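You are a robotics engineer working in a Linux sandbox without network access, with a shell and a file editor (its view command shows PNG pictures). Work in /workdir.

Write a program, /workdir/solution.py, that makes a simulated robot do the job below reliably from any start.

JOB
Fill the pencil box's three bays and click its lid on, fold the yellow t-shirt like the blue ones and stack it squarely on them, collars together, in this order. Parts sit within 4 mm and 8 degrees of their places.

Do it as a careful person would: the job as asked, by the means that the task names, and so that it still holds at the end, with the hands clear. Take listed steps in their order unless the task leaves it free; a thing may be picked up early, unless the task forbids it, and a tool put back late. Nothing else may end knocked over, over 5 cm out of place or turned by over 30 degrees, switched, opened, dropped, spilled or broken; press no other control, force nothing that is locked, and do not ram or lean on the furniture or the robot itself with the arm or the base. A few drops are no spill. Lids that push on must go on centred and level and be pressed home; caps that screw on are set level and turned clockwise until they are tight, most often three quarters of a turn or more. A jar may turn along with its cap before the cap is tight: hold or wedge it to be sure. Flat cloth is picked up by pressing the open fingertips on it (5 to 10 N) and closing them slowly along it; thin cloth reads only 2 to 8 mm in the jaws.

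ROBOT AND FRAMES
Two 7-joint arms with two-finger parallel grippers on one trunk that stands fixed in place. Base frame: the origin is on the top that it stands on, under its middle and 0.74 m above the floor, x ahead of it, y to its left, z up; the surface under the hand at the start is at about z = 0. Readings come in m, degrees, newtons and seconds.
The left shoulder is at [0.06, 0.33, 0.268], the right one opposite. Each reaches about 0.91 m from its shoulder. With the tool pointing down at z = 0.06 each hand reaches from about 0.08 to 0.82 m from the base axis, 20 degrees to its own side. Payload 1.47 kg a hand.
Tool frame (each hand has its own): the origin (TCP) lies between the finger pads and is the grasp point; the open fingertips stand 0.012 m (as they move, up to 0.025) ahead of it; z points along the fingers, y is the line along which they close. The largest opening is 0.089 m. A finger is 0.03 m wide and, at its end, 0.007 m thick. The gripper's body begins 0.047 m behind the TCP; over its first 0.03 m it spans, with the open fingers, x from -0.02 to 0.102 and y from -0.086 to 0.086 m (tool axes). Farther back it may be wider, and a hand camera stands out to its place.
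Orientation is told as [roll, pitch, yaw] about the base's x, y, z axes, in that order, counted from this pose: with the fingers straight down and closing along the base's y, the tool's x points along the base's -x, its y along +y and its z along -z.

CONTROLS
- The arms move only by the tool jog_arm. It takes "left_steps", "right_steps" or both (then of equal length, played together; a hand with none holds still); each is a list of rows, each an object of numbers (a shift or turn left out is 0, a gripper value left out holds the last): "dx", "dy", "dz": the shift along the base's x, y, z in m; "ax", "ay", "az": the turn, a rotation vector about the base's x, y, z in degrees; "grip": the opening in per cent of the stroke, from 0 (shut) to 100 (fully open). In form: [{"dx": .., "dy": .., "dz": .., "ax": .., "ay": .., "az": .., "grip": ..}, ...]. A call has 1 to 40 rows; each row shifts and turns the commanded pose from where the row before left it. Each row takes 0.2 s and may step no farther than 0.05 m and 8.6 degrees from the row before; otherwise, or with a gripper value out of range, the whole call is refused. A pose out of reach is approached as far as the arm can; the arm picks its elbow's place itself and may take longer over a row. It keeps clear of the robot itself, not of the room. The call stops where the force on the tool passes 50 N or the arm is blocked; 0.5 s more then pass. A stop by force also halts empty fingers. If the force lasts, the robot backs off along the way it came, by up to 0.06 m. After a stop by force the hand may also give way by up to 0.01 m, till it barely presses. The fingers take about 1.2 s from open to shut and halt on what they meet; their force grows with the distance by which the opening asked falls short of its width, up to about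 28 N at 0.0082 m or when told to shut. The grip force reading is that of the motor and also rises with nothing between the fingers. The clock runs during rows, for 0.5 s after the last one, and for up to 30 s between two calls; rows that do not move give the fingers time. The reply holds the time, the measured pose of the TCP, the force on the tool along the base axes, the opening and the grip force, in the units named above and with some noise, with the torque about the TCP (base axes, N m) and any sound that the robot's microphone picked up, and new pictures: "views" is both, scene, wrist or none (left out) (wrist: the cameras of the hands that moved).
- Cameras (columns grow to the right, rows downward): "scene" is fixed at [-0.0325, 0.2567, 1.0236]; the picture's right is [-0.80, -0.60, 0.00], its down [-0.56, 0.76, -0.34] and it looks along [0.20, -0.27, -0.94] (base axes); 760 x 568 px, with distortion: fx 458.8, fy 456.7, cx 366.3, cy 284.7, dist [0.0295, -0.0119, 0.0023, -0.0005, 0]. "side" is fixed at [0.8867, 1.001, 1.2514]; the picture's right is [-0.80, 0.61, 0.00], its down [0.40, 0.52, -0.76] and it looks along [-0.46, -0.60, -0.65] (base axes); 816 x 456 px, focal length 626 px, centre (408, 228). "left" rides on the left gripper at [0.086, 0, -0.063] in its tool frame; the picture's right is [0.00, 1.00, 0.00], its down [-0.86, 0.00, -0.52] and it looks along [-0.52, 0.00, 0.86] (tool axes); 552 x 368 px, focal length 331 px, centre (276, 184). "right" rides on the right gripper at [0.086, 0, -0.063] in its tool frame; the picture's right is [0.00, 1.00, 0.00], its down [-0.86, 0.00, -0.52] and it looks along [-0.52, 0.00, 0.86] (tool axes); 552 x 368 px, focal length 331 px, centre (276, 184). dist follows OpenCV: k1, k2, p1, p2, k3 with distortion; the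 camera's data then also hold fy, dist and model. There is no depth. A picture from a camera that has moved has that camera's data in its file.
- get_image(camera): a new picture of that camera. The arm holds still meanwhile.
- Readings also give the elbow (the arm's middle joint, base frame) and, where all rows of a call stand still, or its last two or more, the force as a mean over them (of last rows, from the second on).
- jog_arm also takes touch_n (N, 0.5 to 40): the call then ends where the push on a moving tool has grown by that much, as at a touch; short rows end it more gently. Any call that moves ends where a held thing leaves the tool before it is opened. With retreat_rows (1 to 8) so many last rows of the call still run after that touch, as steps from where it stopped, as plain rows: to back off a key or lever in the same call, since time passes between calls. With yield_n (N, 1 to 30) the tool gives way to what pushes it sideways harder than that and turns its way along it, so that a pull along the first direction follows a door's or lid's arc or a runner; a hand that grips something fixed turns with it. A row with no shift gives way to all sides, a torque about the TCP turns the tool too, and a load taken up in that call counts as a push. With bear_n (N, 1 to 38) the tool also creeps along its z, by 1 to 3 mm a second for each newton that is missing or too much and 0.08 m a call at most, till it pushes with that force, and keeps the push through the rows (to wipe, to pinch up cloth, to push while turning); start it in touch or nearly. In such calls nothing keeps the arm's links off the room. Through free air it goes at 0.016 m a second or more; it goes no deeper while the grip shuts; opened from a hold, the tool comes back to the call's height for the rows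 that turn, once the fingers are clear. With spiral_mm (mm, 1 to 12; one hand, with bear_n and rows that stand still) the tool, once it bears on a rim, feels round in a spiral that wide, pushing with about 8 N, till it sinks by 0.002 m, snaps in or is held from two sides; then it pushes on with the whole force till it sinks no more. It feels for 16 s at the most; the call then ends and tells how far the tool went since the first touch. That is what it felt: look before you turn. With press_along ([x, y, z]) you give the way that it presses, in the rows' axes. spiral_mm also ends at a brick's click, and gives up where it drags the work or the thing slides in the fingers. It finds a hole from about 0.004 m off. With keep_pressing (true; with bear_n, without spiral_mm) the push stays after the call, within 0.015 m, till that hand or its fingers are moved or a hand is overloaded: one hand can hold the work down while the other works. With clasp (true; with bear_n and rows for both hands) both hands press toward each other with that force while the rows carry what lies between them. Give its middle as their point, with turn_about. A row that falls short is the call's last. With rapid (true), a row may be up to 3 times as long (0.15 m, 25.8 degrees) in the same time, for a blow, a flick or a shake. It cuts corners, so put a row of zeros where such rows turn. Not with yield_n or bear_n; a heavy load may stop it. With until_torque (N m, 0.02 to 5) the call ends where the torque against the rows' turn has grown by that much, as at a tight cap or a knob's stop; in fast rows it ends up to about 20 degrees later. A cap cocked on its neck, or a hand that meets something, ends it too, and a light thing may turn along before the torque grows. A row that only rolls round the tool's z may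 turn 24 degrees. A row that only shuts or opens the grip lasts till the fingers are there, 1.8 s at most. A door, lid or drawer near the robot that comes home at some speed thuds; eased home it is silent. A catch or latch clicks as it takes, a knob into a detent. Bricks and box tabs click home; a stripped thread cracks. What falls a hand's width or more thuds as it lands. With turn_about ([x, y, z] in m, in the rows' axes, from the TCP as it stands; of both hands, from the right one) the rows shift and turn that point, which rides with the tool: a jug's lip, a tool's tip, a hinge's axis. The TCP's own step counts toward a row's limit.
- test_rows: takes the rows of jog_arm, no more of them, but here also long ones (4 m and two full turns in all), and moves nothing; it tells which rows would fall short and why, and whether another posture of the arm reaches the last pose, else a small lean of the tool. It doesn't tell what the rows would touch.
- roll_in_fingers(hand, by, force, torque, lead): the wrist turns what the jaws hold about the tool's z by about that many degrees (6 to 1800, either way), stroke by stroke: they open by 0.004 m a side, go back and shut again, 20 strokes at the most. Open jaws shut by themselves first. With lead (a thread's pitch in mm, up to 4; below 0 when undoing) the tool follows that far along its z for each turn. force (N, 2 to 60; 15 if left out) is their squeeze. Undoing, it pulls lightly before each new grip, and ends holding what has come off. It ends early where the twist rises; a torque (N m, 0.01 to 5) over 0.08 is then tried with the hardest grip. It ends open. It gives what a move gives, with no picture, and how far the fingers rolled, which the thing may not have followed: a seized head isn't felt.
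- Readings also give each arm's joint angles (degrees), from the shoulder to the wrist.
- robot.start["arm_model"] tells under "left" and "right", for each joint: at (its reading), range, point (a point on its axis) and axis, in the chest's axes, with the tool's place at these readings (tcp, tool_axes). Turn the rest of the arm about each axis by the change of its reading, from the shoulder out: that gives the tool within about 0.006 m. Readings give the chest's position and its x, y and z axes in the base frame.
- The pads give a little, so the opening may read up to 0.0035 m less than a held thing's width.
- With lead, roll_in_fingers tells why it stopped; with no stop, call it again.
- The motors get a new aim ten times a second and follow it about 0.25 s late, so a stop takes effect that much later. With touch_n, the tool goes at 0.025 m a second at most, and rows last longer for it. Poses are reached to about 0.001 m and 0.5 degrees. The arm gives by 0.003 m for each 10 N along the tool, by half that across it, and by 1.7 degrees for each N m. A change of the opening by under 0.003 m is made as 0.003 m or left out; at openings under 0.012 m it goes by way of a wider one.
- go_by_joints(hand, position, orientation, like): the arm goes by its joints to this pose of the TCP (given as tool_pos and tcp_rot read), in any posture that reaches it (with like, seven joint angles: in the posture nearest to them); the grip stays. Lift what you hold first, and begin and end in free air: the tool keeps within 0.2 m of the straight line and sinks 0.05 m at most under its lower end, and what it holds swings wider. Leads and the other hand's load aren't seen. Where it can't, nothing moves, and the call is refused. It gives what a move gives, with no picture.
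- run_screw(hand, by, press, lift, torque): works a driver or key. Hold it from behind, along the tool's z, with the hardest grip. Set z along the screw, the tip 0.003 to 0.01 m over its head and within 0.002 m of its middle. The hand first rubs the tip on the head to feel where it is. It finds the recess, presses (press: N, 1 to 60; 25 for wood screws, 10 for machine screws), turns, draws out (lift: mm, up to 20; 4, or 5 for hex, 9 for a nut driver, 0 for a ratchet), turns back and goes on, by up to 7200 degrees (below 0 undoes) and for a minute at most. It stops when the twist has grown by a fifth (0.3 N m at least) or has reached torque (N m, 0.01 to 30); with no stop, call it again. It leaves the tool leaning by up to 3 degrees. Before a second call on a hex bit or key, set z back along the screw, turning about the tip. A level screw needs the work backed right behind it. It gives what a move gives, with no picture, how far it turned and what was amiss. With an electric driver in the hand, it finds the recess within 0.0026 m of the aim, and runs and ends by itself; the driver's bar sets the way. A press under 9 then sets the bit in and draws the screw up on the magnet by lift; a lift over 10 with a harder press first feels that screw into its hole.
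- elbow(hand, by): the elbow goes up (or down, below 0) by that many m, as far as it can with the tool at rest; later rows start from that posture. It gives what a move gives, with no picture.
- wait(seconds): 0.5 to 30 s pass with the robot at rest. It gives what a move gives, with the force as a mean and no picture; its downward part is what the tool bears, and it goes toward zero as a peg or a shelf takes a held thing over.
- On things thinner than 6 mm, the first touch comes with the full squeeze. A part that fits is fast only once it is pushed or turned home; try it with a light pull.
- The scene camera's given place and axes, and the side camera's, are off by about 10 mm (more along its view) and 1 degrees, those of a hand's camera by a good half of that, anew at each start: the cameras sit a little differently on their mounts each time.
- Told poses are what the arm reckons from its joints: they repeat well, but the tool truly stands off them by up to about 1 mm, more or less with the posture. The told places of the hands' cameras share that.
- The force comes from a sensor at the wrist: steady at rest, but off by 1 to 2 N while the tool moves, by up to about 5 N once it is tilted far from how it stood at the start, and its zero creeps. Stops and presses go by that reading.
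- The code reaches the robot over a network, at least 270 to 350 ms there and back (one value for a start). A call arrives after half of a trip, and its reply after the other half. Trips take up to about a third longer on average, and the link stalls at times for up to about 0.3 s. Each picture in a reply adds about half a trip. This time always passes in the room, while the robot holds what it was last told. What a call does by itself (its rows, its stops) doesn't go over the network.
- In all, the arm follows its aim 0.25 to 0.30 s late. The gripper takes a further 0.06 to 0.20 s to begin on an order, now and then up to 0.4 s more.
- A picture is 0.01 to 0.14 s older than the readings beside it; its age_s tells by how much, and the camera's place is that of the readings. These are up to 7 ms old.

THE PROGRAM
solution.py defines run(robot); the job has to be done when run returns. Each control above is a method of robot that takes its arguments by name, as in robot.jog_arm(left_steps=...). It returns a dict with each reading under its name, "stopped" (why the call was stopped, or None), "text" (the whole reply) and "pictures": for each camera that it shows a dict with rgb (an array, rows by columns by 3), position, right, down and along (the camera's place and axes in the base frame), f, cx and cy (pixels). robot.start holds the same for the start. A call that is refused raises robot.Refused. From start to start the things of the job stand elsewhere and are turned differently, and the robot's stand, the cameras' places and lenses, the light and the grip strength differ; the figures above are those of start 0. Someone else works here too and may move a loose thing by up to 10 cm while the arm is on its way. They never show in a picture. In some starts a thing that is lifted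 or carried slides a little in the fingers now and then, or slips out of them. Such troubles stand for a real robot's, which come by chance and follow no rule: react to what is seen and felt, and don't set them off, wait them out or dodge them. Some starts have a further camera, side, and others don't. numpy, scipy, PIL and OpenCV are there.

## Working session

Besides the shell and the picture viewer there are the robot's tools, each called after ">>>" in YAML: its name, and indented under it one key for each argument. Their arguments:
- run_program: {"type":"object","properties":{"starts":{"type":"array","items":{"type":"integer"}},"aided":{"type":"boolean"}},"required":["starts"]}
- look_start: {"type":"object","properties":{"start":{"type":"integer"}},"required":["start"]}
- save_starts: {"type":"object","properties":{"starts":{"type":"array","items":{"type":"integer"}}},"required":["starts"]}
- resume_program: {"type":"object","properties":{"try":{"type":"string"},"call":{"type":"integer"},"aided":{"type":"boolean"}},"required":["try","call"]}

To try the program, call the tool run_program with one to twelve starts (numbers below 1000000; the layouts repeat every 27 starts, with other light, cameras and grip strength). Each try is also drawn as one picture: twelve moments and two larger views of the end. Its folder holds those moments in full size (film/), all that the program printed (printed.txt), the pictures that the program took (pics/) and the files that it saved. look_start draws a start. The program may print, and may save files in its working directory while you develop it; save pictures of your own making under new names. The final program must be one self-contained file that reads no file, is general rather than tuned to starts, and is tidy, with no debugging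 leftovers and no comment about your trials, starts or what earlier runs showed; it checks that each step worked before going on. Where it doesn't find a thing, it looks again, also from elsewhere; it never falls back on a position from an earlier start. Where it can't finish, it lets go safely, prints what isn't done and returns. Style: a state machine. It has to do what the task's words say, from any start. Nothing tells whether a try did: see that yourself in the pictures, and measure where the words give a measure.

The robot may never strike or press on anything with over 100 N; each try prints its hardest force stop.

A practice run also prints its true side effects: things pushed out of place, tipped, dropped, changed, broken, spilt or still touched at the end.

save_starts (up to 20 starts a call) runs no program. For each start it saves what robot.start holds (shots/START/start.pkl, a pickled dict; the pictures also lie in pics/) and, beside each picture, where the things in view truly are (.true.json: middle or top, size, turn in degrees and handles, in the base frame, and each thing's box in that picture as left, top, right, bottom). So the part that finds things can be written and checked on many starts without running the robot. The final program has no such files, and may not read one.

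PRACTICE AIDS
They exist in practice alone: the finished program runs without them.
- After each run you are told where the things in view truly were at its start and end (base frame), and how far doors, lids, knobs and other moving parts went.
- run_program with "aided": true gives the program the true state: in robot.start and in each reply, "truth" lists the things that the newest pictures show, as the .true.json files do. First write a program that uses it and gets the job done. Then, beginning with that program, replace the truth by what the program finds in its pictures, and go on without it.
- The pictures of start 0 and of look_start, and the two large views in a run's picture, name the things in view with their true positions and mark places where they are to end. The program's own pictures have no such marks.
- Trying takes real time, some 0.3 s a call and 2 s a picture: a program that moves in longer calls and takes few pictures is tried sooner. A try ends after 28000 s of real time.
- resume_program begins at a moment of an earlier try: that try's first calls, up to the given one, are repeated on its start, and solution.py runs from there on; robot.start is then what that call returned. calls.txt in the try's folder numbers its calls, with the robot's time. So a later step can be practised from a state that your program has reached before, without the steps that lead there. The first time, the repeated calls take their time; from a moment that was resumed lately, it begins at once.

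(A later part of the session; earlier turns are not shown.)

View /workdir/view/a.png

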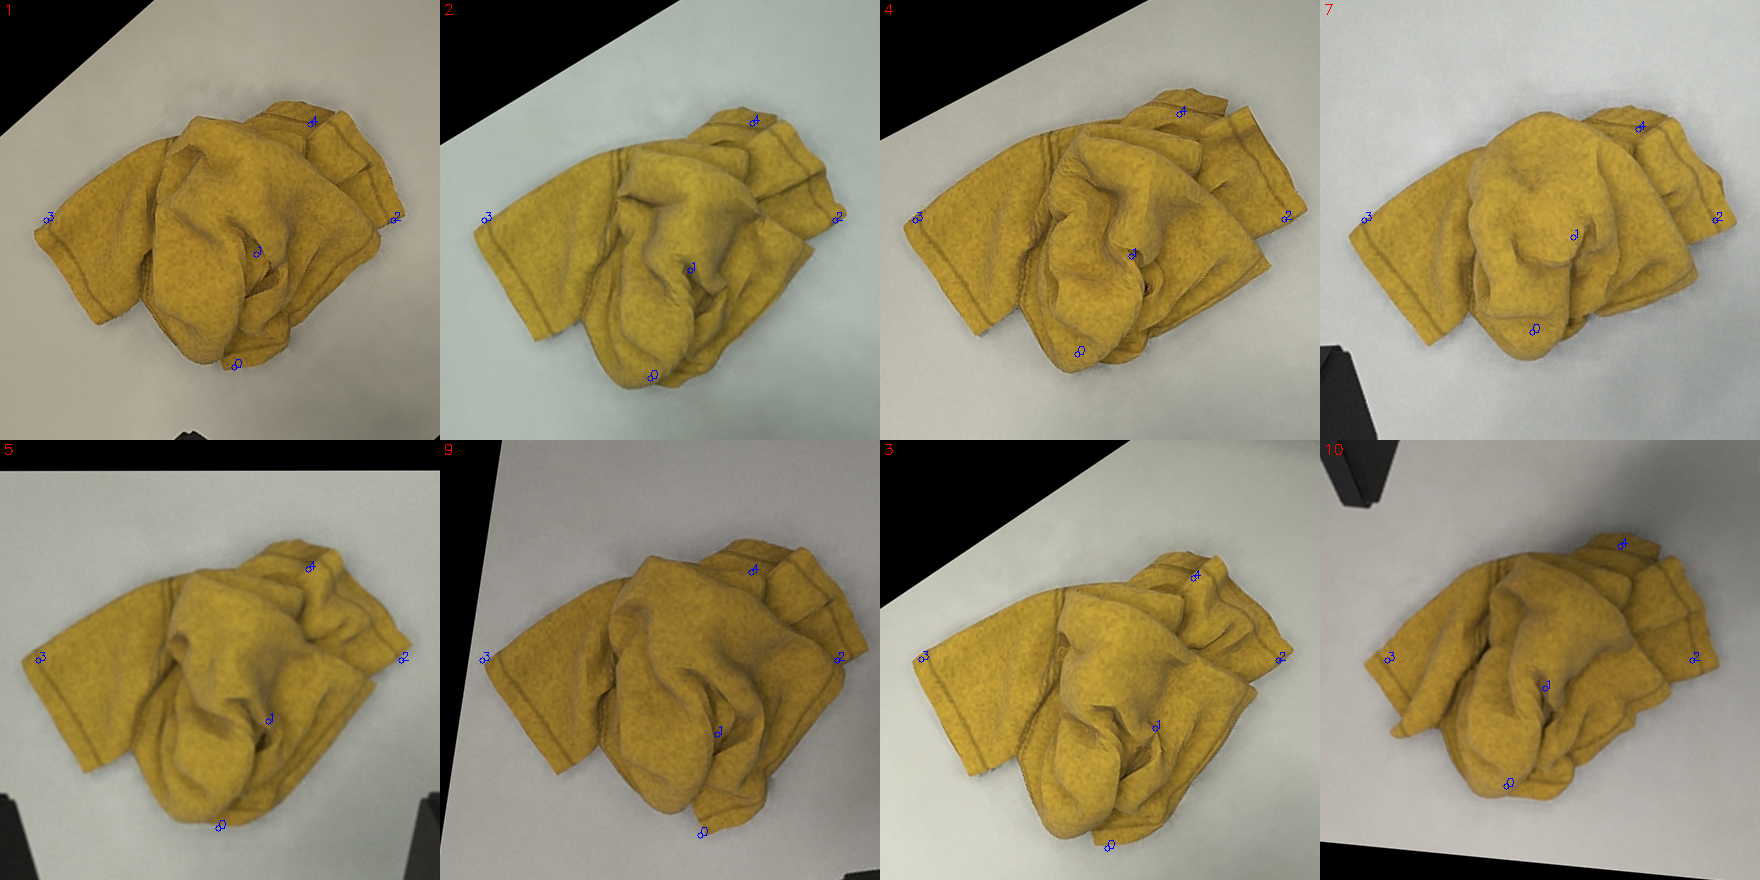

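```bash
cd /workdir && ls -la . src exp tools runs | head -150; wc -l src/* exp/* tools/*; nproc; free -g
```

```text
.:
total 148
drwxr-xr-x 10 agent agent  4096 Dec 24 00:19 .
drwxr-xr-x 22 root  root   4096 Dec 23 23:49 ..
-rwxr-xr-x  1 agent agent    73 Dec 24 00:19 b.sh
-rw-r--r--  1 agent agent 60708 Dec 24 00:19 body.pkl
drwxr-xr-x  2 agent agent  4096 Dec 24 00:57 exp
drwxr-xr-x  2 agent agent  4096 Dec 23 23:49 pics
drwxr-xr-x 57 agent agent  4096 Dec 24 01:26 runs
drwxr-xr-x 29 agent agent  4096 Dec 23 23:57 shots
-rw-r--r--  1 agent agent 41134 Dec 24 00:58 solution.py
drwxr-xr-x  2 agent agent  4096 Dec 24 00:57 src
drwxr-xr-x  3 agent agent  4096 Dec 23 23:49 start0
drwxr-xr-x  3 agent agent  4096 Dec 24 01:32 tools
drwxr-xr-x  2 agent agent  4096 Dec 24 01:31 view

exp:
total 40
drwxr-xr-x  2 agent agent 4096 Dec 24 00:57 .
drwxr-xr-x 10 agent agent 4096 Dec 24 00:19 ..
-rw-r--r--  1 agent agent 2910 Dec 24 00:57 cl.py
-rw-r--r--  1 agent agent 1800 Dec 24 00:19 dev.py
-rw-r--r--  1 agent agent 1048 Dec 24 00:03 e1.py
-rw-r--r--  1 agent agent  610 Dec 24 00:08 e2.py
-rw-r--r--  1 agent agent 1458 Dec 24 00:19 e3.py
-rw-r--r--  1 agent agent 2858 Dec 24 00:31 e4.py
-rw-r--r--  1 agent agent 5630 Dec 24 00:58 e5.py

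runs:
total 228
drwxr-xr-x 57 agent agent 4096 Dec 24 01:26 .
drwxr-xr-x 10 agent agent 4096 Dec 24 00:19 ..
drwxr-xr-x  3 agent agent 4096 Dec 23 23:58 003_start13
drwxr-xr-x  4 agent agent 4096 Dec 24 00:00 004_start1
drwxr-xr-x  4 agent agent 4096 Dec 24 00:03 005_start13
drwxr-xr-x  4 agent agent 4096 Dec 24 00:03 005_start17
drwxr-xr-x  4 agent agent 4096 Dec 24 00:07 005_start7
drwxr-xr-x  4 agent agent 4096 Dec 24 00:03 005_start8
drwxr-xr-x  4 agent agent 4096 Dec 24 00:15 006_start1
drwxr-xr-x  4 agent agent 4096 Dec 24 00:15 006_start10
drwxr-xr-x  4 agent agent 4096 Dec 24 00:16 006_start15
drwxr-xr-x  4 agent agent 4096 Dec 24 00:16 006_start18
drwxr-xr-x  4 agent agent 4096 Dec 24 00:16 006_start19
drwxr-xr-x  4 agent agent 4096 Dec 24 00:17 006_start2
drwxr-xr-x  4 agent agent 4096 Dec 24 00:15 006_start20
drwxr-xr-x  4 agent agent 4096 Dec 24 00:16 006_start21
drwxr-xr-x  4 agent agent 4096 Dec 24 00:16 006_start22
drwxr-xr-x  4 agent agent 4096 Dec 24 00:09 006_start23
drwxr-xr-x  4 agent agent 4096 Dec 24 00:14 006_start7
drwxr-xr-x  4 agent agent 4096 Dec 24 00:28 007_start1
drwxr-xr-x  4 agent agent 4096 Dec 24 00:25 007_start107
drwxr-xr-x  4 agent agent 4096 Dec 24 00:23 007_start13
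drwxr-xr-x  4 agent agent 4096 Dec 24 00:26 007_start134
drwxr-xr-x  4 agent agent 4096 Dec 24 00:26 007_start161
drwxr-xr-x  4 agent agent 4096 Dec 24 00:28 007_start17
drwxr-xr-x  4 agent agent 4096 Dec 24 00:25 007_start188
drwxr-xr-x  4 agent agent 4096 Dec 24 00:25 007_start215
drwxr-xr-x  4 agent agent 4096 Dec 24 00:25 007_start242
drwxr-xr-x  4 agent agent 4096 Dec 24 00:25 007_start26
drwxr-xr-x  4 agent agent 4096 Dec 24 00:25 007_start53
drwxr-xr-x  4 agent agent 4096 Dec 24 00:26 007_start80
drwxr-xr-x  4 agent agent 4096 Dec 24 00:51 008_start107
drwxr-xr-x  4 agent agent 4096 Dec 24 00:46 008_start134
drwxr-xr-x  4 agent agent 4096 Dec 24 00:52 008_start161
drwxr-xr-x  4 agent agent 4096 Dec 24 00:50 008_start188
drwxr-xr-x  4 agent agent 4096 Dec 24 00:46 008_start215
drwxr-xr-x  4 agent agent 4096 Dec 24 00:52 008_start242
drwxr-xr-x  4 agent agent 4096 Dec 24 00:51 008_start26
drwxr-xr-x  4 agent agent 4096 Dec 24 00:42 008_start269
drwxr-xr-x  4 agent agent 4096 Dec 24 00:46 008_start296
drwxr-xr-x  4 agent agent 4096 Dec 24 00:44 008_start323
drwxr-xr-x  4 agent agent 4096 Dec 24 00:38 008_start53
drwxr-xr-x  4 agent agent 4096 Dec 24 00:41 008_start80
drwxr-xr-x  4 agent agent 4096 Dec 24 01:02 009_start0
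drwxr-xr-x  4 agent agent 4096 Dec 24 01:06 009_start1
drwxr-xr-x  4 agent agent 4096 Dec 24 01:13 009_start10
drwxr-xr-x  4 agent agent 4096 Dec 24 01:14 009_start15
drwxr-xr-x  4 agent agent 4096 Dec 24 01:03 009_start2
drwxr-xr-x  4 agent agent 4096 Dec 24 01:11 009_start3
drwxr-xr-x  4 agent agent 4096 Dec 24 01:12 009_start4
drwxr-xr-x  4 agent agent 4096 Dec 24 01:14 009_start5
drwxr-xr-x  4 agent agent 4096 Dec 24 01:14 009_start6
drwxr-xr-x  4 agent agent 4096 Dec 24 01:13 009_start7
drwxr-xr-x  4 agent agent 4096 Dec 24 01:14 009_start8
drwxr-xr-x  4 agent agent 4096 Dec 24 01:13 009_start9
drwxr-xr-x  4 agent agent 4096 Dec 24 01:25 010_start26
drwxr-xr-x  4 agent agent 4096 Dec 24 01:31 011_start26

src:
total 44
drwxr-xr-x  2 agent agent  4096 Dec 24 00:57 .
drwxr-xr-x 10 agent agent  4096 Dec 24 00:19 ..
-rw-r--r--  1 agent agent  2867 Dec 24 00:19 00_head.py
-rw-r--r--  1 agent agent  2573 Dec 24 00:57 10_view.py
-rw-r--r--  1 agent agent 19504 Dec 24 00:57 20_arm.py
-rw-r--r--  1 agent agent  2714 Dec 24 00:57 22_look.py
-rw-r--r--  1 agent agent  3136 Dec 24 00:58 25_stroke.py

tools:
total 60
drwxr-xr-x  3 agent agent 4096 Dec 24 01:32 .
drwxr-xr-x 10 agent agent 4096 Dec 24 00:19 ..
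drwxr-xr-x  2 agent agent 4096 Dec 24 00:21 __pycache__
-rw-r--r--  1 agent agent  177 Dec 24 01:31 calls.py
-rw-r--r--  1 agent agent 1548 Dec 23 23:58 cam.py
-rw-r--r--  1 agent agent  460 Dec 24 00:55 env.py
-rw-r--r--  1 agent agent 1847 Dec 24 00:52 looks.py
-rw-r--r--  1 agent agent  615 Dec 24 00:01 m.py
-rw-r--r--  1 agent agent 2326 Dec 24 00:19 mock.py
-rw-r--r--  1 agent agent  402 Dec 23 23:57 mont.py
-rw-r--r--  1 agent agent 1417 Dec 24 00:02 nulltest.py
-rw-r--r--  1 agent agent  951 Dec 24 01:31 pinch.py
-rw-r--r--  1 agent agent  857 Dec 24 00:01 room.py
-rw-r--r--  1 agent agent 1205 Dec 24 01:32 shots.py
-rw-r--r--  1 agent agent 1280 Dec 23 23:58 summ.py
     96 src/00_head.py
     50 src/10_view.py
    386 src/20_arm.py
     49 src/22_look.py
     66 src/25_stroke.py
     51 exp/cl.py
     37 exp/dev.py
     21 exp/e1.py
     14 exp/e2.py
     24 exp/e3.py
     48 exp/e4.py
     85 exp/e5.py
      0 tools/__pycache__
      6 tools/calls.py
     31 tools/cam.py
     12 tools/env.py
     30 tools/looks.py
     12 tools/m.py
     41 tools/mock.py
      9 tools/mont.py
     24 tools/nulltest.py
     18 tools/pinch.py
     19 tools/room.py
     21 tools/shots.py
     24 tools/summ.py
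   1174 total
2
               total        used        free      shared  buff/cache   available
Mem:               3           0           3           0           0           3
Swap:              0           0           0wc: tools/__pycache__: Is a directory
```

```bash
cd /workdir && cat src/00_head.py src/10_view.py src/20_arm.py
```

```text
"""Fill and close the pencil box, then fold the yellow t-shirt and stack it on the blue ones."""
import cv2
import numpy as np
from scipy import ndimage, optimize
from scipy.spatial.transform import Rotation

HANDS = ("left", "right")
UP = np.array([0.0, 0.0, 1.0])


class Setback(Exception):
    """A step did not work out; the state machine decides what follows."""


class Refusal(Setback):
    """The robot refused a call, and nothing moved."""


# ---------------------------------------------------------------- geometry

def unit(v):
    v = np.asarray(v, float)
    return v / max(np.linalg.norm(v), 1e-12)


def heading(angle):
    return np.array([np.cos(angle), np.sin(angle)])


def angle_of(v):
    return float(np.arctan2(v[1], v[0]))


def wrap(angle, period=2 * np.pi):
    return (angle + period / 2) % period - period / 2


def turn2(angle):
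    c, s = np.cos(angle), np.sin(angle)
    return np.array([[c, -s], [s, c]])


def turn3(vector):
    return Rotation.from_rotvec(vector).as_matrix()


def at_height(xy, z):
    xy = np.asarray(xy, float)[..., :2]
    return np.concatenate([xy, np.broadcast_to(z, xy.shape[:-1])[..., None]], -1)


def tool_axes(camera_side, lean=(0.0, 0.0)):
    """Fingers down, the camera toward the angle camera_side, the fingertips tipped toward lean (radians)."""
    down = turn3(np.multiply.outer(camera_side, UP)) @ np.diag([1.0, -1.0, -1.0])
    return turn3(np.cross(at_height(lean, 0.0), UP)) @ down


def twist(start, end):
    """The rotation vector from one set of axes to another."""
    return Rotation.from_matrix(end @ np.swapaxes(start, -1, -2)).as_rotvec()


def steps_between(start, end, step, turn_step):
    shift = np.linalg.norm(end[0] - start[0], axis=-1).max()
    turn = np.linalg.norm(twist(start[1], end[1]), axis=-1).max()
    return int(max(1, np.ceil(shift / step), np.ceil(turn / turn_step)))


def between(start, end, count):
    """Evenly spaced poses after start, up to and including end."""
    turn = twist(start[1], end[1])
    return [(start[0] + (end[0] - start[0]) * f, turn3(turn * f) @ start[1]) for f in np.arange(1, count + 1) / count]


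def segment_distance(points, a, b):
    a, b = np.asarray(a, float), np.asarray(b, float)
    f = np.clip((points - a) @ (b - a) / max((b - a) @ (b - a), 1e-12), 0, 1)
    return np.linalg.norm(points - a - f[..., None] * (b - a), axis=-1)


class Place:
    """A position and a heading on the table."""

    def __init__(self, xy, angle):
        self.xy = np.array(xy[:2], float)
        self.angle = float(angle)

    def out(self, local):
        return self.xy + np.asarray(local, float) @ turn2(self.angle).T

    def into(self, points):
        return (np.asarray(points, float)[..., :2] - self.xy) @ turn2(self.angle)

    def __repr__(self):
        return "(%.4f, %.4f, %.1f deg)" % (*self.xy, np.degrees(wrap(self.angle)))



# ---------------------------------------------------------------- pictures

# The hand camera in the tool frame: its place, and its right, down and along axes as columns.
CAMERA_PLACE = np.array([0.086, 0.0, -0.063])
CAMERA_AXES = np.array([[0.0, -0.856, -0.517], [1.0, 0.0, 0.0], [0.0, -0.517, 0.856]])


def picture_margin(pixels):
    """How far pixels of a hand camera lie inside the picture and away from the open fingers."""
    across, row = np.abs(pixels[..., 0] - 276), pixels[..., 1]
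    fingers = np.maximum(np.maximum(105 - across, 235 - row), across - 175 - (row - 235))
    return np.minimum(np.minimum(276 - across, 184 - np.abs(row - 184)), fingers)


class View:
    """A picture and the camera that took it. mounting corrects the camera's told turn and place."""

    def __init__(self, picture, mounting=np.zeros(6)):
        self.picture, self.rgb = picture, picture["rgb"]
        told = np.array([picture["right"], picture["down"], picture["along"]], float).T
        self.axes = told @ turn3(mounting[:3])
        self.position = np.array(picture["position"]) + told @ mounting[3:]
        self.focal = np.array([picture["f"], picture.get("fy", picture["f"])])
        self.centre = np.array([picture["cx"], picture["cy"]]) - 0.5
        self.lens = np.array(picture.get("dist", np.zeros(5)), float)
        self.size = np.array(self.rgb.shape[1::-1])

    def project(self, points):
        local = (np.asarray(points, float) - self.position) @ self.axes
        x, y = np.moveaxis(local[..., :2] / np.maximum(local[..., 2:], 1e-3), -1, 0)
        k1, k2, p1, p2, k3 = self.lens
        r2 = np.minimum(x * x + y * y, 1.5)
        gain = 1 + r2 * (k1 + r2 * (k2 + r2 * k3)) + np.clip(2 * (p1 * y + p2 * x), -0.1, 0.1)
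        return np.stack([x * gain + p2 * r2, y * gain + p1 * r2], -1) * self.focal + self.centre

    def rays(self, pixels):
        flat = ((np.asarray(pixels, float) - self.centre) / self.focal).reshape(-1, 1, 2)
        flat = cv2.undistortPoints(flat, np.eye(3), self.lens).reshape(np.shape(pixels))
        return at_height(flat, 1.0) @ self.axes.T

    def on_plane(self, pixels, z=0.0):
        rays = self.rays(pixels)
        return (self.position + rays * (z - self.position[2]) / np.minimum(rays[..., 2:], -1e-3))[..., :2]

    def sample(self, image, points):
        """The image's values at a 2-D array of points in the room; zero outside the picture."""
        pixels = np.clip(self.project(points), -9, 9999).astype(np.float32)
        return cv2.remap(image, pixels[..., 0], pixels[..., 1], cv2.INTER_LINEAR)

# ---------------------------------------------------------------- arms

# The robot's own mast, as capsules (from, to, radius).
MAST = [((0, 0, 0.0), (0, 0, 0.02), 0.056), ((-0.085, 0, 0.075), (0.055, 0, 0.07), 0.038),
        ((0, 0, 0.085), (-0.156, 0, 0.70), 0.02), ((-0.156, 0, 0.70), (-0.156, 0, 0.85), 0.022),
        ((-0.125, 0, 0.79), (-0.125, 0, 0.81), 0.06)]
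# The gripper, as balls in its tool frame (x, y, z, radius); the first two are the fingertips.
GRIPPER = [(0, 0.02, 0.0, 0.02), (0, -0.02, 0.0, 0.02), (0, 0.04, -0.045, 0.028), (0, -0.04, -0.045, 0.028),
           (0, 0.055, -0.07, 0.028), (0, -0.055, -0.07, 0.028), (0, 0, -0.09, 0.05), (0, 0, -0.14, 0.05),
           (0.088, 0, -0.07, 0.024), (0.06, 0, -0.1, 0.018), (-0.05, 0, -0.11, 0.032)]
WIDE_OPEN = 0.0888


class Arm:
    """Kinematics of one arm; every method takes a batch of postures (radians)."""

    def __init__(self, model, chest):
        self.rest = np.radians(model["at"])
        self.low, self.high = np.radians(model["range"]).T
        self.points = np.array(model["point"]) + chest
        self.axes = np.array([unit(a) for a in model["axis"]])
        self.skews = np.cross(np.eye(3)[None], self.axes[:, None])
        self.tcp = np.array(model["tcp"]) + chest
        self.tool = Rotation.from_matrix(np.array(model["tool_axes"]).T).as_matrix()
        self.shoulder = self.points[0]
        self.links, self.centres, self.radii = self._balls()

    def _balls(self):
        shoulder, _, upper, elbow, wrist, _, flange = self.points
        a = self.axes
        knuckle = wrist + a[4] * ((elbow - wrist) @ a[4])
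        head = flange + a[6] * ((wrist - flange) @ a[6])
        balls = [(0, shoulder - UP * z, 0.058) for z in (0.07, 0.14, 0.21)] + [(0, shoulder - UP * 0.25, 0.07)]
        balls += [(1, shoulder + a[1] * s, 0.056) for s in (-0.03, 0.03, 0.065, -0.065)]
        balls += [(1, shoulder + (upper - shoulder) * f, r) for f, r in ((0.25, 0.085), (0.5, 0.06), (0.75, 0.058))]
        balls += [(2, elbow + a[3] * s, 0.052) for s in (-0.055, 0, 0.055)]
        balls += [(3, knuckle + (wrist - knuckle) * f, r)
                  for f, r in ((0.12, 0.075), (0.3, 0.055), (0.48, 0.048), (0.66, 0.048), (0.83, 0.05))]
        balls += [(4, wrist + a[5] * s, 0.048) for s in (-0.04, 0.04)]
        balls += [(5, head, 0.05), (5, (head + flange) / 2, 0.048)]
        balls += [(6, self.tcp + self.tool @ b[:3], b[3]) for b in GRIPPER[::-1]]
        return tuple(np.array(column) for column in zip(*balls))

    def frames(self, q):
        change = (q - self.rest)[..., None, None]
        turns = np.eye(3) + np.sin(change) * self.skews + (1 - np.cos(change)) * (self.skews @ self.skews)
        shifts = self.points - np.einsum("njab,jb->nja", turns, self.points)
        for j in range(1, 7):
            shifts[:, j] = shifts[:, j - 1] + np.einsum("nab,nb->na", turns[:, j - 1], shifts[:, j])
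            turns[:, j] = turns[:, j - 1] @ turns[:, j]
        return turns, shifts

    def pose(self, q):
        turns, shifts = self.frames(q)
        return turns[:, 6] @ self.tcp + shifts[:, 6], turns[:, 6] @ self.tool

    def balls(self, q):
        turns, shifts = self.frames(q)
        return np.einsum("nmab,mb->nma", turns[:, self.links], self.centres) + shifts[:, self.links]

    def solve(self, q, pose, rounds):
        """Least-motion steps toward a pose, as the robot takes them. Gives the postures and how far they miss."""
        for remaining in range(rounds, -1, -1):
            turns, shifts = self.frames(q)
            tcp = turns[:, 6] @ self.tcp + shifts[:, 6]
            error = np.hstack([pose[0] - tcp, twist(turns[:, 6] @ self.tool, pose[1]) * 0.3])
            miss = np.linalg.norm(error, axis=1)
            if not remaining or miss.max() < 2e-4:
                break
            spin = np.einsum("njab,jb->nja", turns, self.axes)
            lever = tcp[:, None] - np.einsum("njab,jb->nja", turns, self.points) - shifts
            jac = np.concatenate([np.cross(spin, lever), spin * 0.3], 2)
            gram = jac.transpose(0, 2, 1) @ jac + 5e-5 * np.eye(6)
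            step = (jac @ np.linalg.solve(gram, error[..., None]))[..., 0]
            step /= np.maximum(1, np.abs(step).max(1, keepdims=True) / 0.5)
            q = np.clip(q + step, self.low, self.high)
        return q, miss

    def spare(self, q):
        """Room to the nearest joint limit, or to a fully stretched elbow."""
        return np.minimum(np.minimum(q - self.low, self.high - q).min(-1), q[:, 3] - np.radians(30))

    def postures(self, pose, near):
        """Postures that reach a batch of poses, from a spread of guesses, and which pose each one reaches."""
        position, axes = pose
        sense = self.axes[0, 2]
        wrist = position - axes[:, :, 2] * 0.25 - self.shoulder
        aim = sense * np.arctan2(wrist[:, 1], wrist[:, 0])
        side = np.arctan2(axes[:, 1, 0] + axes[:, 0, 1], axes[:, 0, 0] - axes[:, 1, 1])
        stretch = np.linalg.norm(wrist, axis=1)
        guesses = np.tile(near, (12, len(position), 1))
        for guess, swing in zip(guesses, np.radians([0, 20, -20, 50, -50, 90, -90, 130, -130, 165, -165])):
            guess[:] = [0, 0, swing, 0, 0, 1.2, 0]
            guess[:, 0], guess[:, 6] = wrap(aim - swing), wrap(aim - sense * side)
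            guess[:, 1], guess[:, 3] = (3 * stretch - 1.4) * np.cos(swing), 3.1 - 2.6 * stretch
        which = np.tile(np.arange(len(position)), len(guesses))
        q = np.clip(guesses.reshape(-1, 7), self.low + 0.1, self.high - 0.1)
        q, miss = self.solve(q, (position[which], axes[which]), 12)
        return q[miss < 0.001], which[miss < 0.001]


class Plan:
    """Poses for one hand, the postures to begin them in, and the postures that the arm passes through."""

    def __init__(self, hand, poses, postures, cost):
        self.hand, self.poses, self.postures, self.cost = hand, poses, postures, cost


class Rig:
    """Moves the two arms along ways that keep them off the room, the mast and each other."""
    GAP = 0.012
    LIMIT_GAP = 0.06

    def __init__(self, robot):
        self.robot = robot
        self.now = dict(robot.start)
        chest = np.array(robot.start["chest position"])
        self.arms = {h: Arm(robot.start["arm_model"][h], chest) for h in HANDS}
        self.walls = []
        self.heaps = {}
        self.mountings = {}
        self.random = np.random.default_rng(0)

    # readings

    def call(self, control, **arguments):
        try:
            reply = getattr(self.robot, control)(**arguments)
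        except self.robot.Refused as refusal:
            raise Refusal("%s was refused: %s" % (control, refusal)) from None
        self.now.update(reply)
        return reply

    def joints(self, hand):
        return np.radians(self.now[hand + "_joint angles"])

    def pose(self, hand):
        turn = Rotation.from_euler("xyz", self.now[hand + "_tcp_rot"], degrees=True).as_matrix()
        return np.array(self.now[hand + "_tool_pos"]), turn @ np.diag([-1.0, 1.0, -1.0])

    def width(self, hand):
        return self.now[hand + "_gripper_width"]

    def force(self, hand):
        return np.array(self.now[hand + "_wrist_force"])

    def picture(self, camera):
        return View(self.call("get_image", camera=camera)["pictures"][camera], self.mountings.get(camera, np.zeros(6)))

    # planning

    def clearance(self, hand, q, other):
        """The smallest gap round each posture, with the other arm in the posture `other` (None: ignore it)."""
        arm = self.arms[hand]
        moving = arm.links > 0
        balls, radii = arm.balls(q)[:, moving], arm.radii[moving]
        gap = balls[..., 2] + 0.015
        gap[:, -2:] = 1.0
        for normal, offset in self.walls:
            gap = np.minimum(gap, balls[..., :2] @ normal - offset)
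        for a, b, radius in MAST:
            gap = np.minimum(gap, segment_distance(balls, a, b) - radius)
        outer = arm.links[moving] > 3
        own = segment_distance(balls[:, outer], arm.shoulder * [1, 1, 0], arm.shoulder) - 0.085
        gap[:, outer] = np.minimum(gap[:, outer], own)
        gap = (gap - radii).min(1)
        return gap if other is None else np.minimum(gap, self.gap_between_arms(hand, q, other))

    def gap_between_arms(self, hand, q, other):
        arm, neighbour = self.arms[hand], self.arms[other_hand(hand)]
        ours, theirs = arm.balls(q), neighbour.balls(other[None])[0]
        apart = (ours ** 2).sum(-1)[..., None] + (theirs ** 2).sum(-1) - 2 * ours @ theirs.T
        return (np.sqrt(np.maximum(apart, 0)) - neighbour.radii - arm.radii[:, None]).min((1, 2))

    def risk(self, hand, q, other):
        """A cost for postures near obstacles or joint limits; infinite where they are too near."""
        gap, spare = self.clearance(hand, q, other), self.arms[hand].spare(q)
        cost = 2000 * np.maximum(0.04 - gap, 0) ** 2 + 10 * np.maximum(0.25 - spare, 0) ** 2
        return np.where((gap < self.GAP) | (spare < self.LIMIT_GAP), np.inf, cost)

    def rehearse(self, hand, q, start, end, others):
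        """Follow a batch of straight moves. Gives the last postures and the highest risk on the way."""
        arm = self.arms[hand]
        count = steps_between(start, end, 0.04, 0.3)
        q, worst = q.copy(), np.zeros(len(q))
        for k, pose in enumerate(between(start, end, count), 1):
            live = np.isfinite(worst)
            if not live.any():
                break
            after, miss = arm.solve(q[live], (pose[0][live], pose[1][live]), 3)
            other = None if others[0] is None else others[0] + (others[1] - others[0]) * k / count
            risk = self.risk(hand, after, other)
            risk[(miss > 0.0015) | (np.abs(after - q[live]).max(1) > 0.7)] = np.inf
            worst[live], q[live] = np.maximum(worst[live], risk), after
        return q, worst

    def plan(self, hand, first, stages=(), others=None, width=10):
        """Beam search through choices of poses.

        first is (positions, axes, costs, tags); each stage maps a pose and its tag to further choices of that form.
        others holds the other arm's posture for each pose. Gives None if no chain of choices can be followed."""
        others = others or [None] * (len(stages) + 1)
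        q, which = self.arms[hand].postures(first[:2], self.joints(hand))
        if not len(q):
            return None
        cost = (first[2][which] + self.risk(hand, q, others[0]) + 0.15 * np.abs(q[:, 4])
                + 0.04 * np.linalg.norm(q - self.joints(hand), axis=1))
        beam = [(cost[k], [(first[0][which[k]], first[1][which[k]])], [q[k]], first[3][which[k]])
                for k in varied_best(cost, q, 3 * width)]
        for index, stage in enumerate(stages):
            if not beam:
                break
            choices = [stage(poses[-1], tag) for _, poses, _, tag in beam]
            parent = np.repeat(np.arange(len(beam)), [len(c[0]) for c in choices])
            positions, axes, cost, tags = (np.concatenate(column) for column in zip(*choices))
            start = tuple(np.array([entry[1][-1][k] for entry in beam])[parent] for k in (0, 1))
            q, risk = self.rehearse(hand, np.array([entry[2][-1] for entry in beam])[parent], start,
                                    (positions, axes), others[index:index + 2])
            cost = cost + risk + np.array([entry[0] for entry in beam])[parent]
            beam = [(cost[k], beam[parent[k]][1] + [(positions[k], axes[k])], beam[parent[k]][2] + [q[k]], tags[k])
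                    for k in varied_best(cost, q, width if len(cost) > len(beam) else len(beam))]
        return Plan(hand, beam[0][1], beam[0][2], beam[0][0]) if beam else None

    def headroom(self, hand, q, floor):
        """How far the moving parts stay over the floor height and off the heaps on the table."""
        arm = self.arms[hand]
        balls, radii = arm.balls(q)[:, arm.links > 1], arm.radii[arm.links > 1]
        gap = balls[..., 2] - floor
        for a, b, radius in self.heaps.values():
            gap = np.minimum(gap, segment_distance(balls, a, b) - radius)
        return (gap - radii).min(1)

    def gaps(self, hand, q, floor):
        other = self.joints(other_hand(hand))
        return np.array([self.clearance(hand, q, other).min(), self.headroom(hand, q, floor).min()])

    def open_way(self, hand, a, b, floor, gap):
        return (self.gaps(hand, np.linspace(a, b, int(np.abs(b - a).max() / 0.04) + 2), floor) > gap).all()

    def joint_route(self, hand, goal, floor):
        """Postures to pass through on the way to the goal: straight if possible, else by two random trees."""
        arm, start = self.arms[hand], self.joints(hand)
        if self.gaps(hand, goal[None], floor)[0] < self.GAP / 2:
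            raise Setback("the other arm is in the way of the %s one" % hand)
        gap = np.minimum([0.03, 0.01], self.gaps(hand, np.array([start, goal]), floor)) - 0.004
        if self.open_way(hand, start, goal, floor, gap):
            return [goal]
        trees = [([start], [-1]), ([goal], [-1])]
        for attempt in range(3000):
            aim = start + (goal - start) * self.random.random(7) + self.random.normal(0, 0.3 + attempt / 2000, 7)
            aim = np.clip(aim, arm.low + 0.1, arm.high - 0.1)
            for side in (attempt % 2, 1 - attempt % 2):
                nodes, parents = trees[side]
                nearest = int(np.argmin(np.linalg.norm((np.array(nodes) - aim)[:, :6], axis=1)))
                if side == attempt % 2:
                    aim = nodes[nearest] + (aim - nodes[nearest]) / max(1, np.linalg.norm(aim - nodes[nearest]) / 0.8)
                if not self.open_way(hand, nodes[nearest], aim, floor, gap):
                    break
                nodes.append(aim)
                parents.append(nearest)
            else:
                return self.shorten(hand, branch(*trees[0])[::-1] + branch(*trees[1])[1:], floor, gap)
        raise Setback("no free way for the %s arm" % hand)

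    def shorten(self, hand, route, floor, gap):
        kept = [0]
        while kept[-1] < len(route) - 1:
            kept.append(next(k for k in range(len(route) - 1, kept[-1], -1)
                             if k == kept[-1] + 1 or self.open_way(hand, route[kept[-1]], route[k], floor, gap)))
        return [route[k] for k in kept[1:]]

    # moving

    def swing(self, hand, goal):
        """Go straight in joint space, in pieces short enough for the robot to accept."""
        arm, start = self.arms[hand], self.joints(hand)
        track, axes = arm.pose(np.linspace(start, goal, 12))
        if (segment_distance(track, track[0], track[-1]).max() < 0.17
                and track[:, 2].min() > min(track[0, 2], track[-1, 2]) - 0.04):
            angles = Rotation.from_matrix(axes[-1] @ np.diag([-1.0, 1.0, -1.0])).as_euler("xyz", degrees=True)
            try:
                return unhindered(self.call("go_by_joints", hand=hand, position=track[-1].tolist(),
                                            orientation=angles.tolist(), like=np.degrees(goal).tolist()))
            except Refusal:
                if np.abs(goal - start).max() < 0.5:
                    return unhindered(self.follow(hand, [(track[k], axes[k]) for k in (5, 11)]))
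        self.swing(hand, (start + goal) / 2)
        return self.swing(hand, goal)

    def travel(self, plan, floor=0.05):
        """Bring the hand through free air to the beginning of a plan."""
        for posture in self.joint_route(plan.hand, plan.postures[0], floor):
            self.swing(plan.hand, posture)

    def stand_clear(self, hand, postures, sight=None):
        """If need be, take an arm away from these postures of the other arm, and out of a cone of sight.

        sight is (eye, target, radius at the target)."""
        arm = self.arms[hand]

        def room(q):
            gap = np.min([self.gap_between_arms(hand, q, posture) for posture in postures], 0)
            if sight is not None:
                eye, target, radius = sight
                balls = arm.balls(q)[:, arm.links > 1]
                spread = radius * np.clip((eye[2] - balls[..., 2]) / eye[2], 0, 1)
                gap = np.minimum(gap, (segment_distance(balls, eye, target) - spread).min(1))
            return gap

        if room(self.joints(hand)[None])[0] > 0.05:
            return
        bearing, distance, height = (g.ravel() for g in np.meshgrid(np.radians(np.arange(0, 360, 20)),
                                                                    [0.22, 0.33, 0.45], [0.2, 0.35]))
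        now = self.pose(hand)
        sides = bearing + angle_of(now[1][:, 0]) - angle_of(now[0] - arm.shoulder)
        spots = at_height(arm.shoulder[:2] + (heading(bearing) * distance).T, height)
        q, _ = arm.postures((spots, tool_axes(sides, np.zeros((len(sides), 2)))), self.joints(hand))
        cost = (self.risk(hand, q, self.joints(other_hand(hand))) + 100 * np.maximum(0.08 - room(q), 0)
                + 100 * np.maximum(-self.headroom(hand, q, 0.1), 0) + np.linalg.norm(q - self.joints(hand), axis=1))
        self.travel(Plan(hand, [], [q[np.argmin(cost)]], 0))

    def rows(self, ways, step=0.045, starts=None):
        """Rows that take one or both hands through their poses in step with each other."""
        rows = {hand: [] for hand in ways}
        last = dict(starts or {hand: self.pose(hand) for hand in ways})
        for ends in zip(*ways.values()):
            count = max(steps_between(last[hand], end, step, np.radians(8.4)) for hand, end in zip(ways, ends))
            for hand, end in zip(ways, ends):
                row = np.r_[end[0] - last[hand][0], np.degrees(twist(last[hand][1], end[1]))] / count
                rows[hand] += [dict(zip(("dx", "dy", "dz", "ax", "ay", "az"), row.tolist())) for _ in range(count)]
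                last[hand] = end
        return rows

    def jog(self, rows, most=40, **options):
        count = len(next(iter(rows.values())))
        for part in np.array_split(np.arange(count), np.ceil(count / most)):
            reply = self.call("jog_arm", **{h + "_steps": r[part[0]:part[-1] + 1] for h, r in rows.items()}, **options)
            if reply["stopped"]:
                break
        return reply

    def follow(self, hand, poses, step=0.045, opening=None, **options):
        rows = self.rows({hand: poses}, step)
        if opening is not None:
            rows[hand][0].update(grip_row(opening))
        return self.jog(rows, **options)

    def grip(self, hand, opening):
        if abs(self.width(hand) - opening) > 0.003:
            self.jog({hand: [grip_row(opening)]})


def other_hand(hand):
    return HANDS[1 - HANDS.index(hand)]


def grip_row(opening):
    return {"grip": float(np.clip(opening / WIDE_OPEN * 100, 0, 100))}


def unhindered(reply):
    if reply["stopped"]:
        raise Setback(reply["stopped"])
    return reply


def varied_best(cost, q, count):
    """Indices of the cheapest postures, leaving out near copies of cheaper ones."""
    kept = []
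    for k in np.argsort(cost):
        if len(kept) == count or not np.isfinite(cost[k]):
            break
        if not kept or np.abs(q[kept] - q[k]).max(1).min() > 0.2 + 0.02 * len(kept):
            kept.append(k)
    return kept


def branch(nodes, parents):
    """The postures from the newest node of a tree back to its root."""
    route, index = [], len(nodes) - 1
    while index >= 0:
        route.append(nodes[index])
        index = parents[index]
    return route
```

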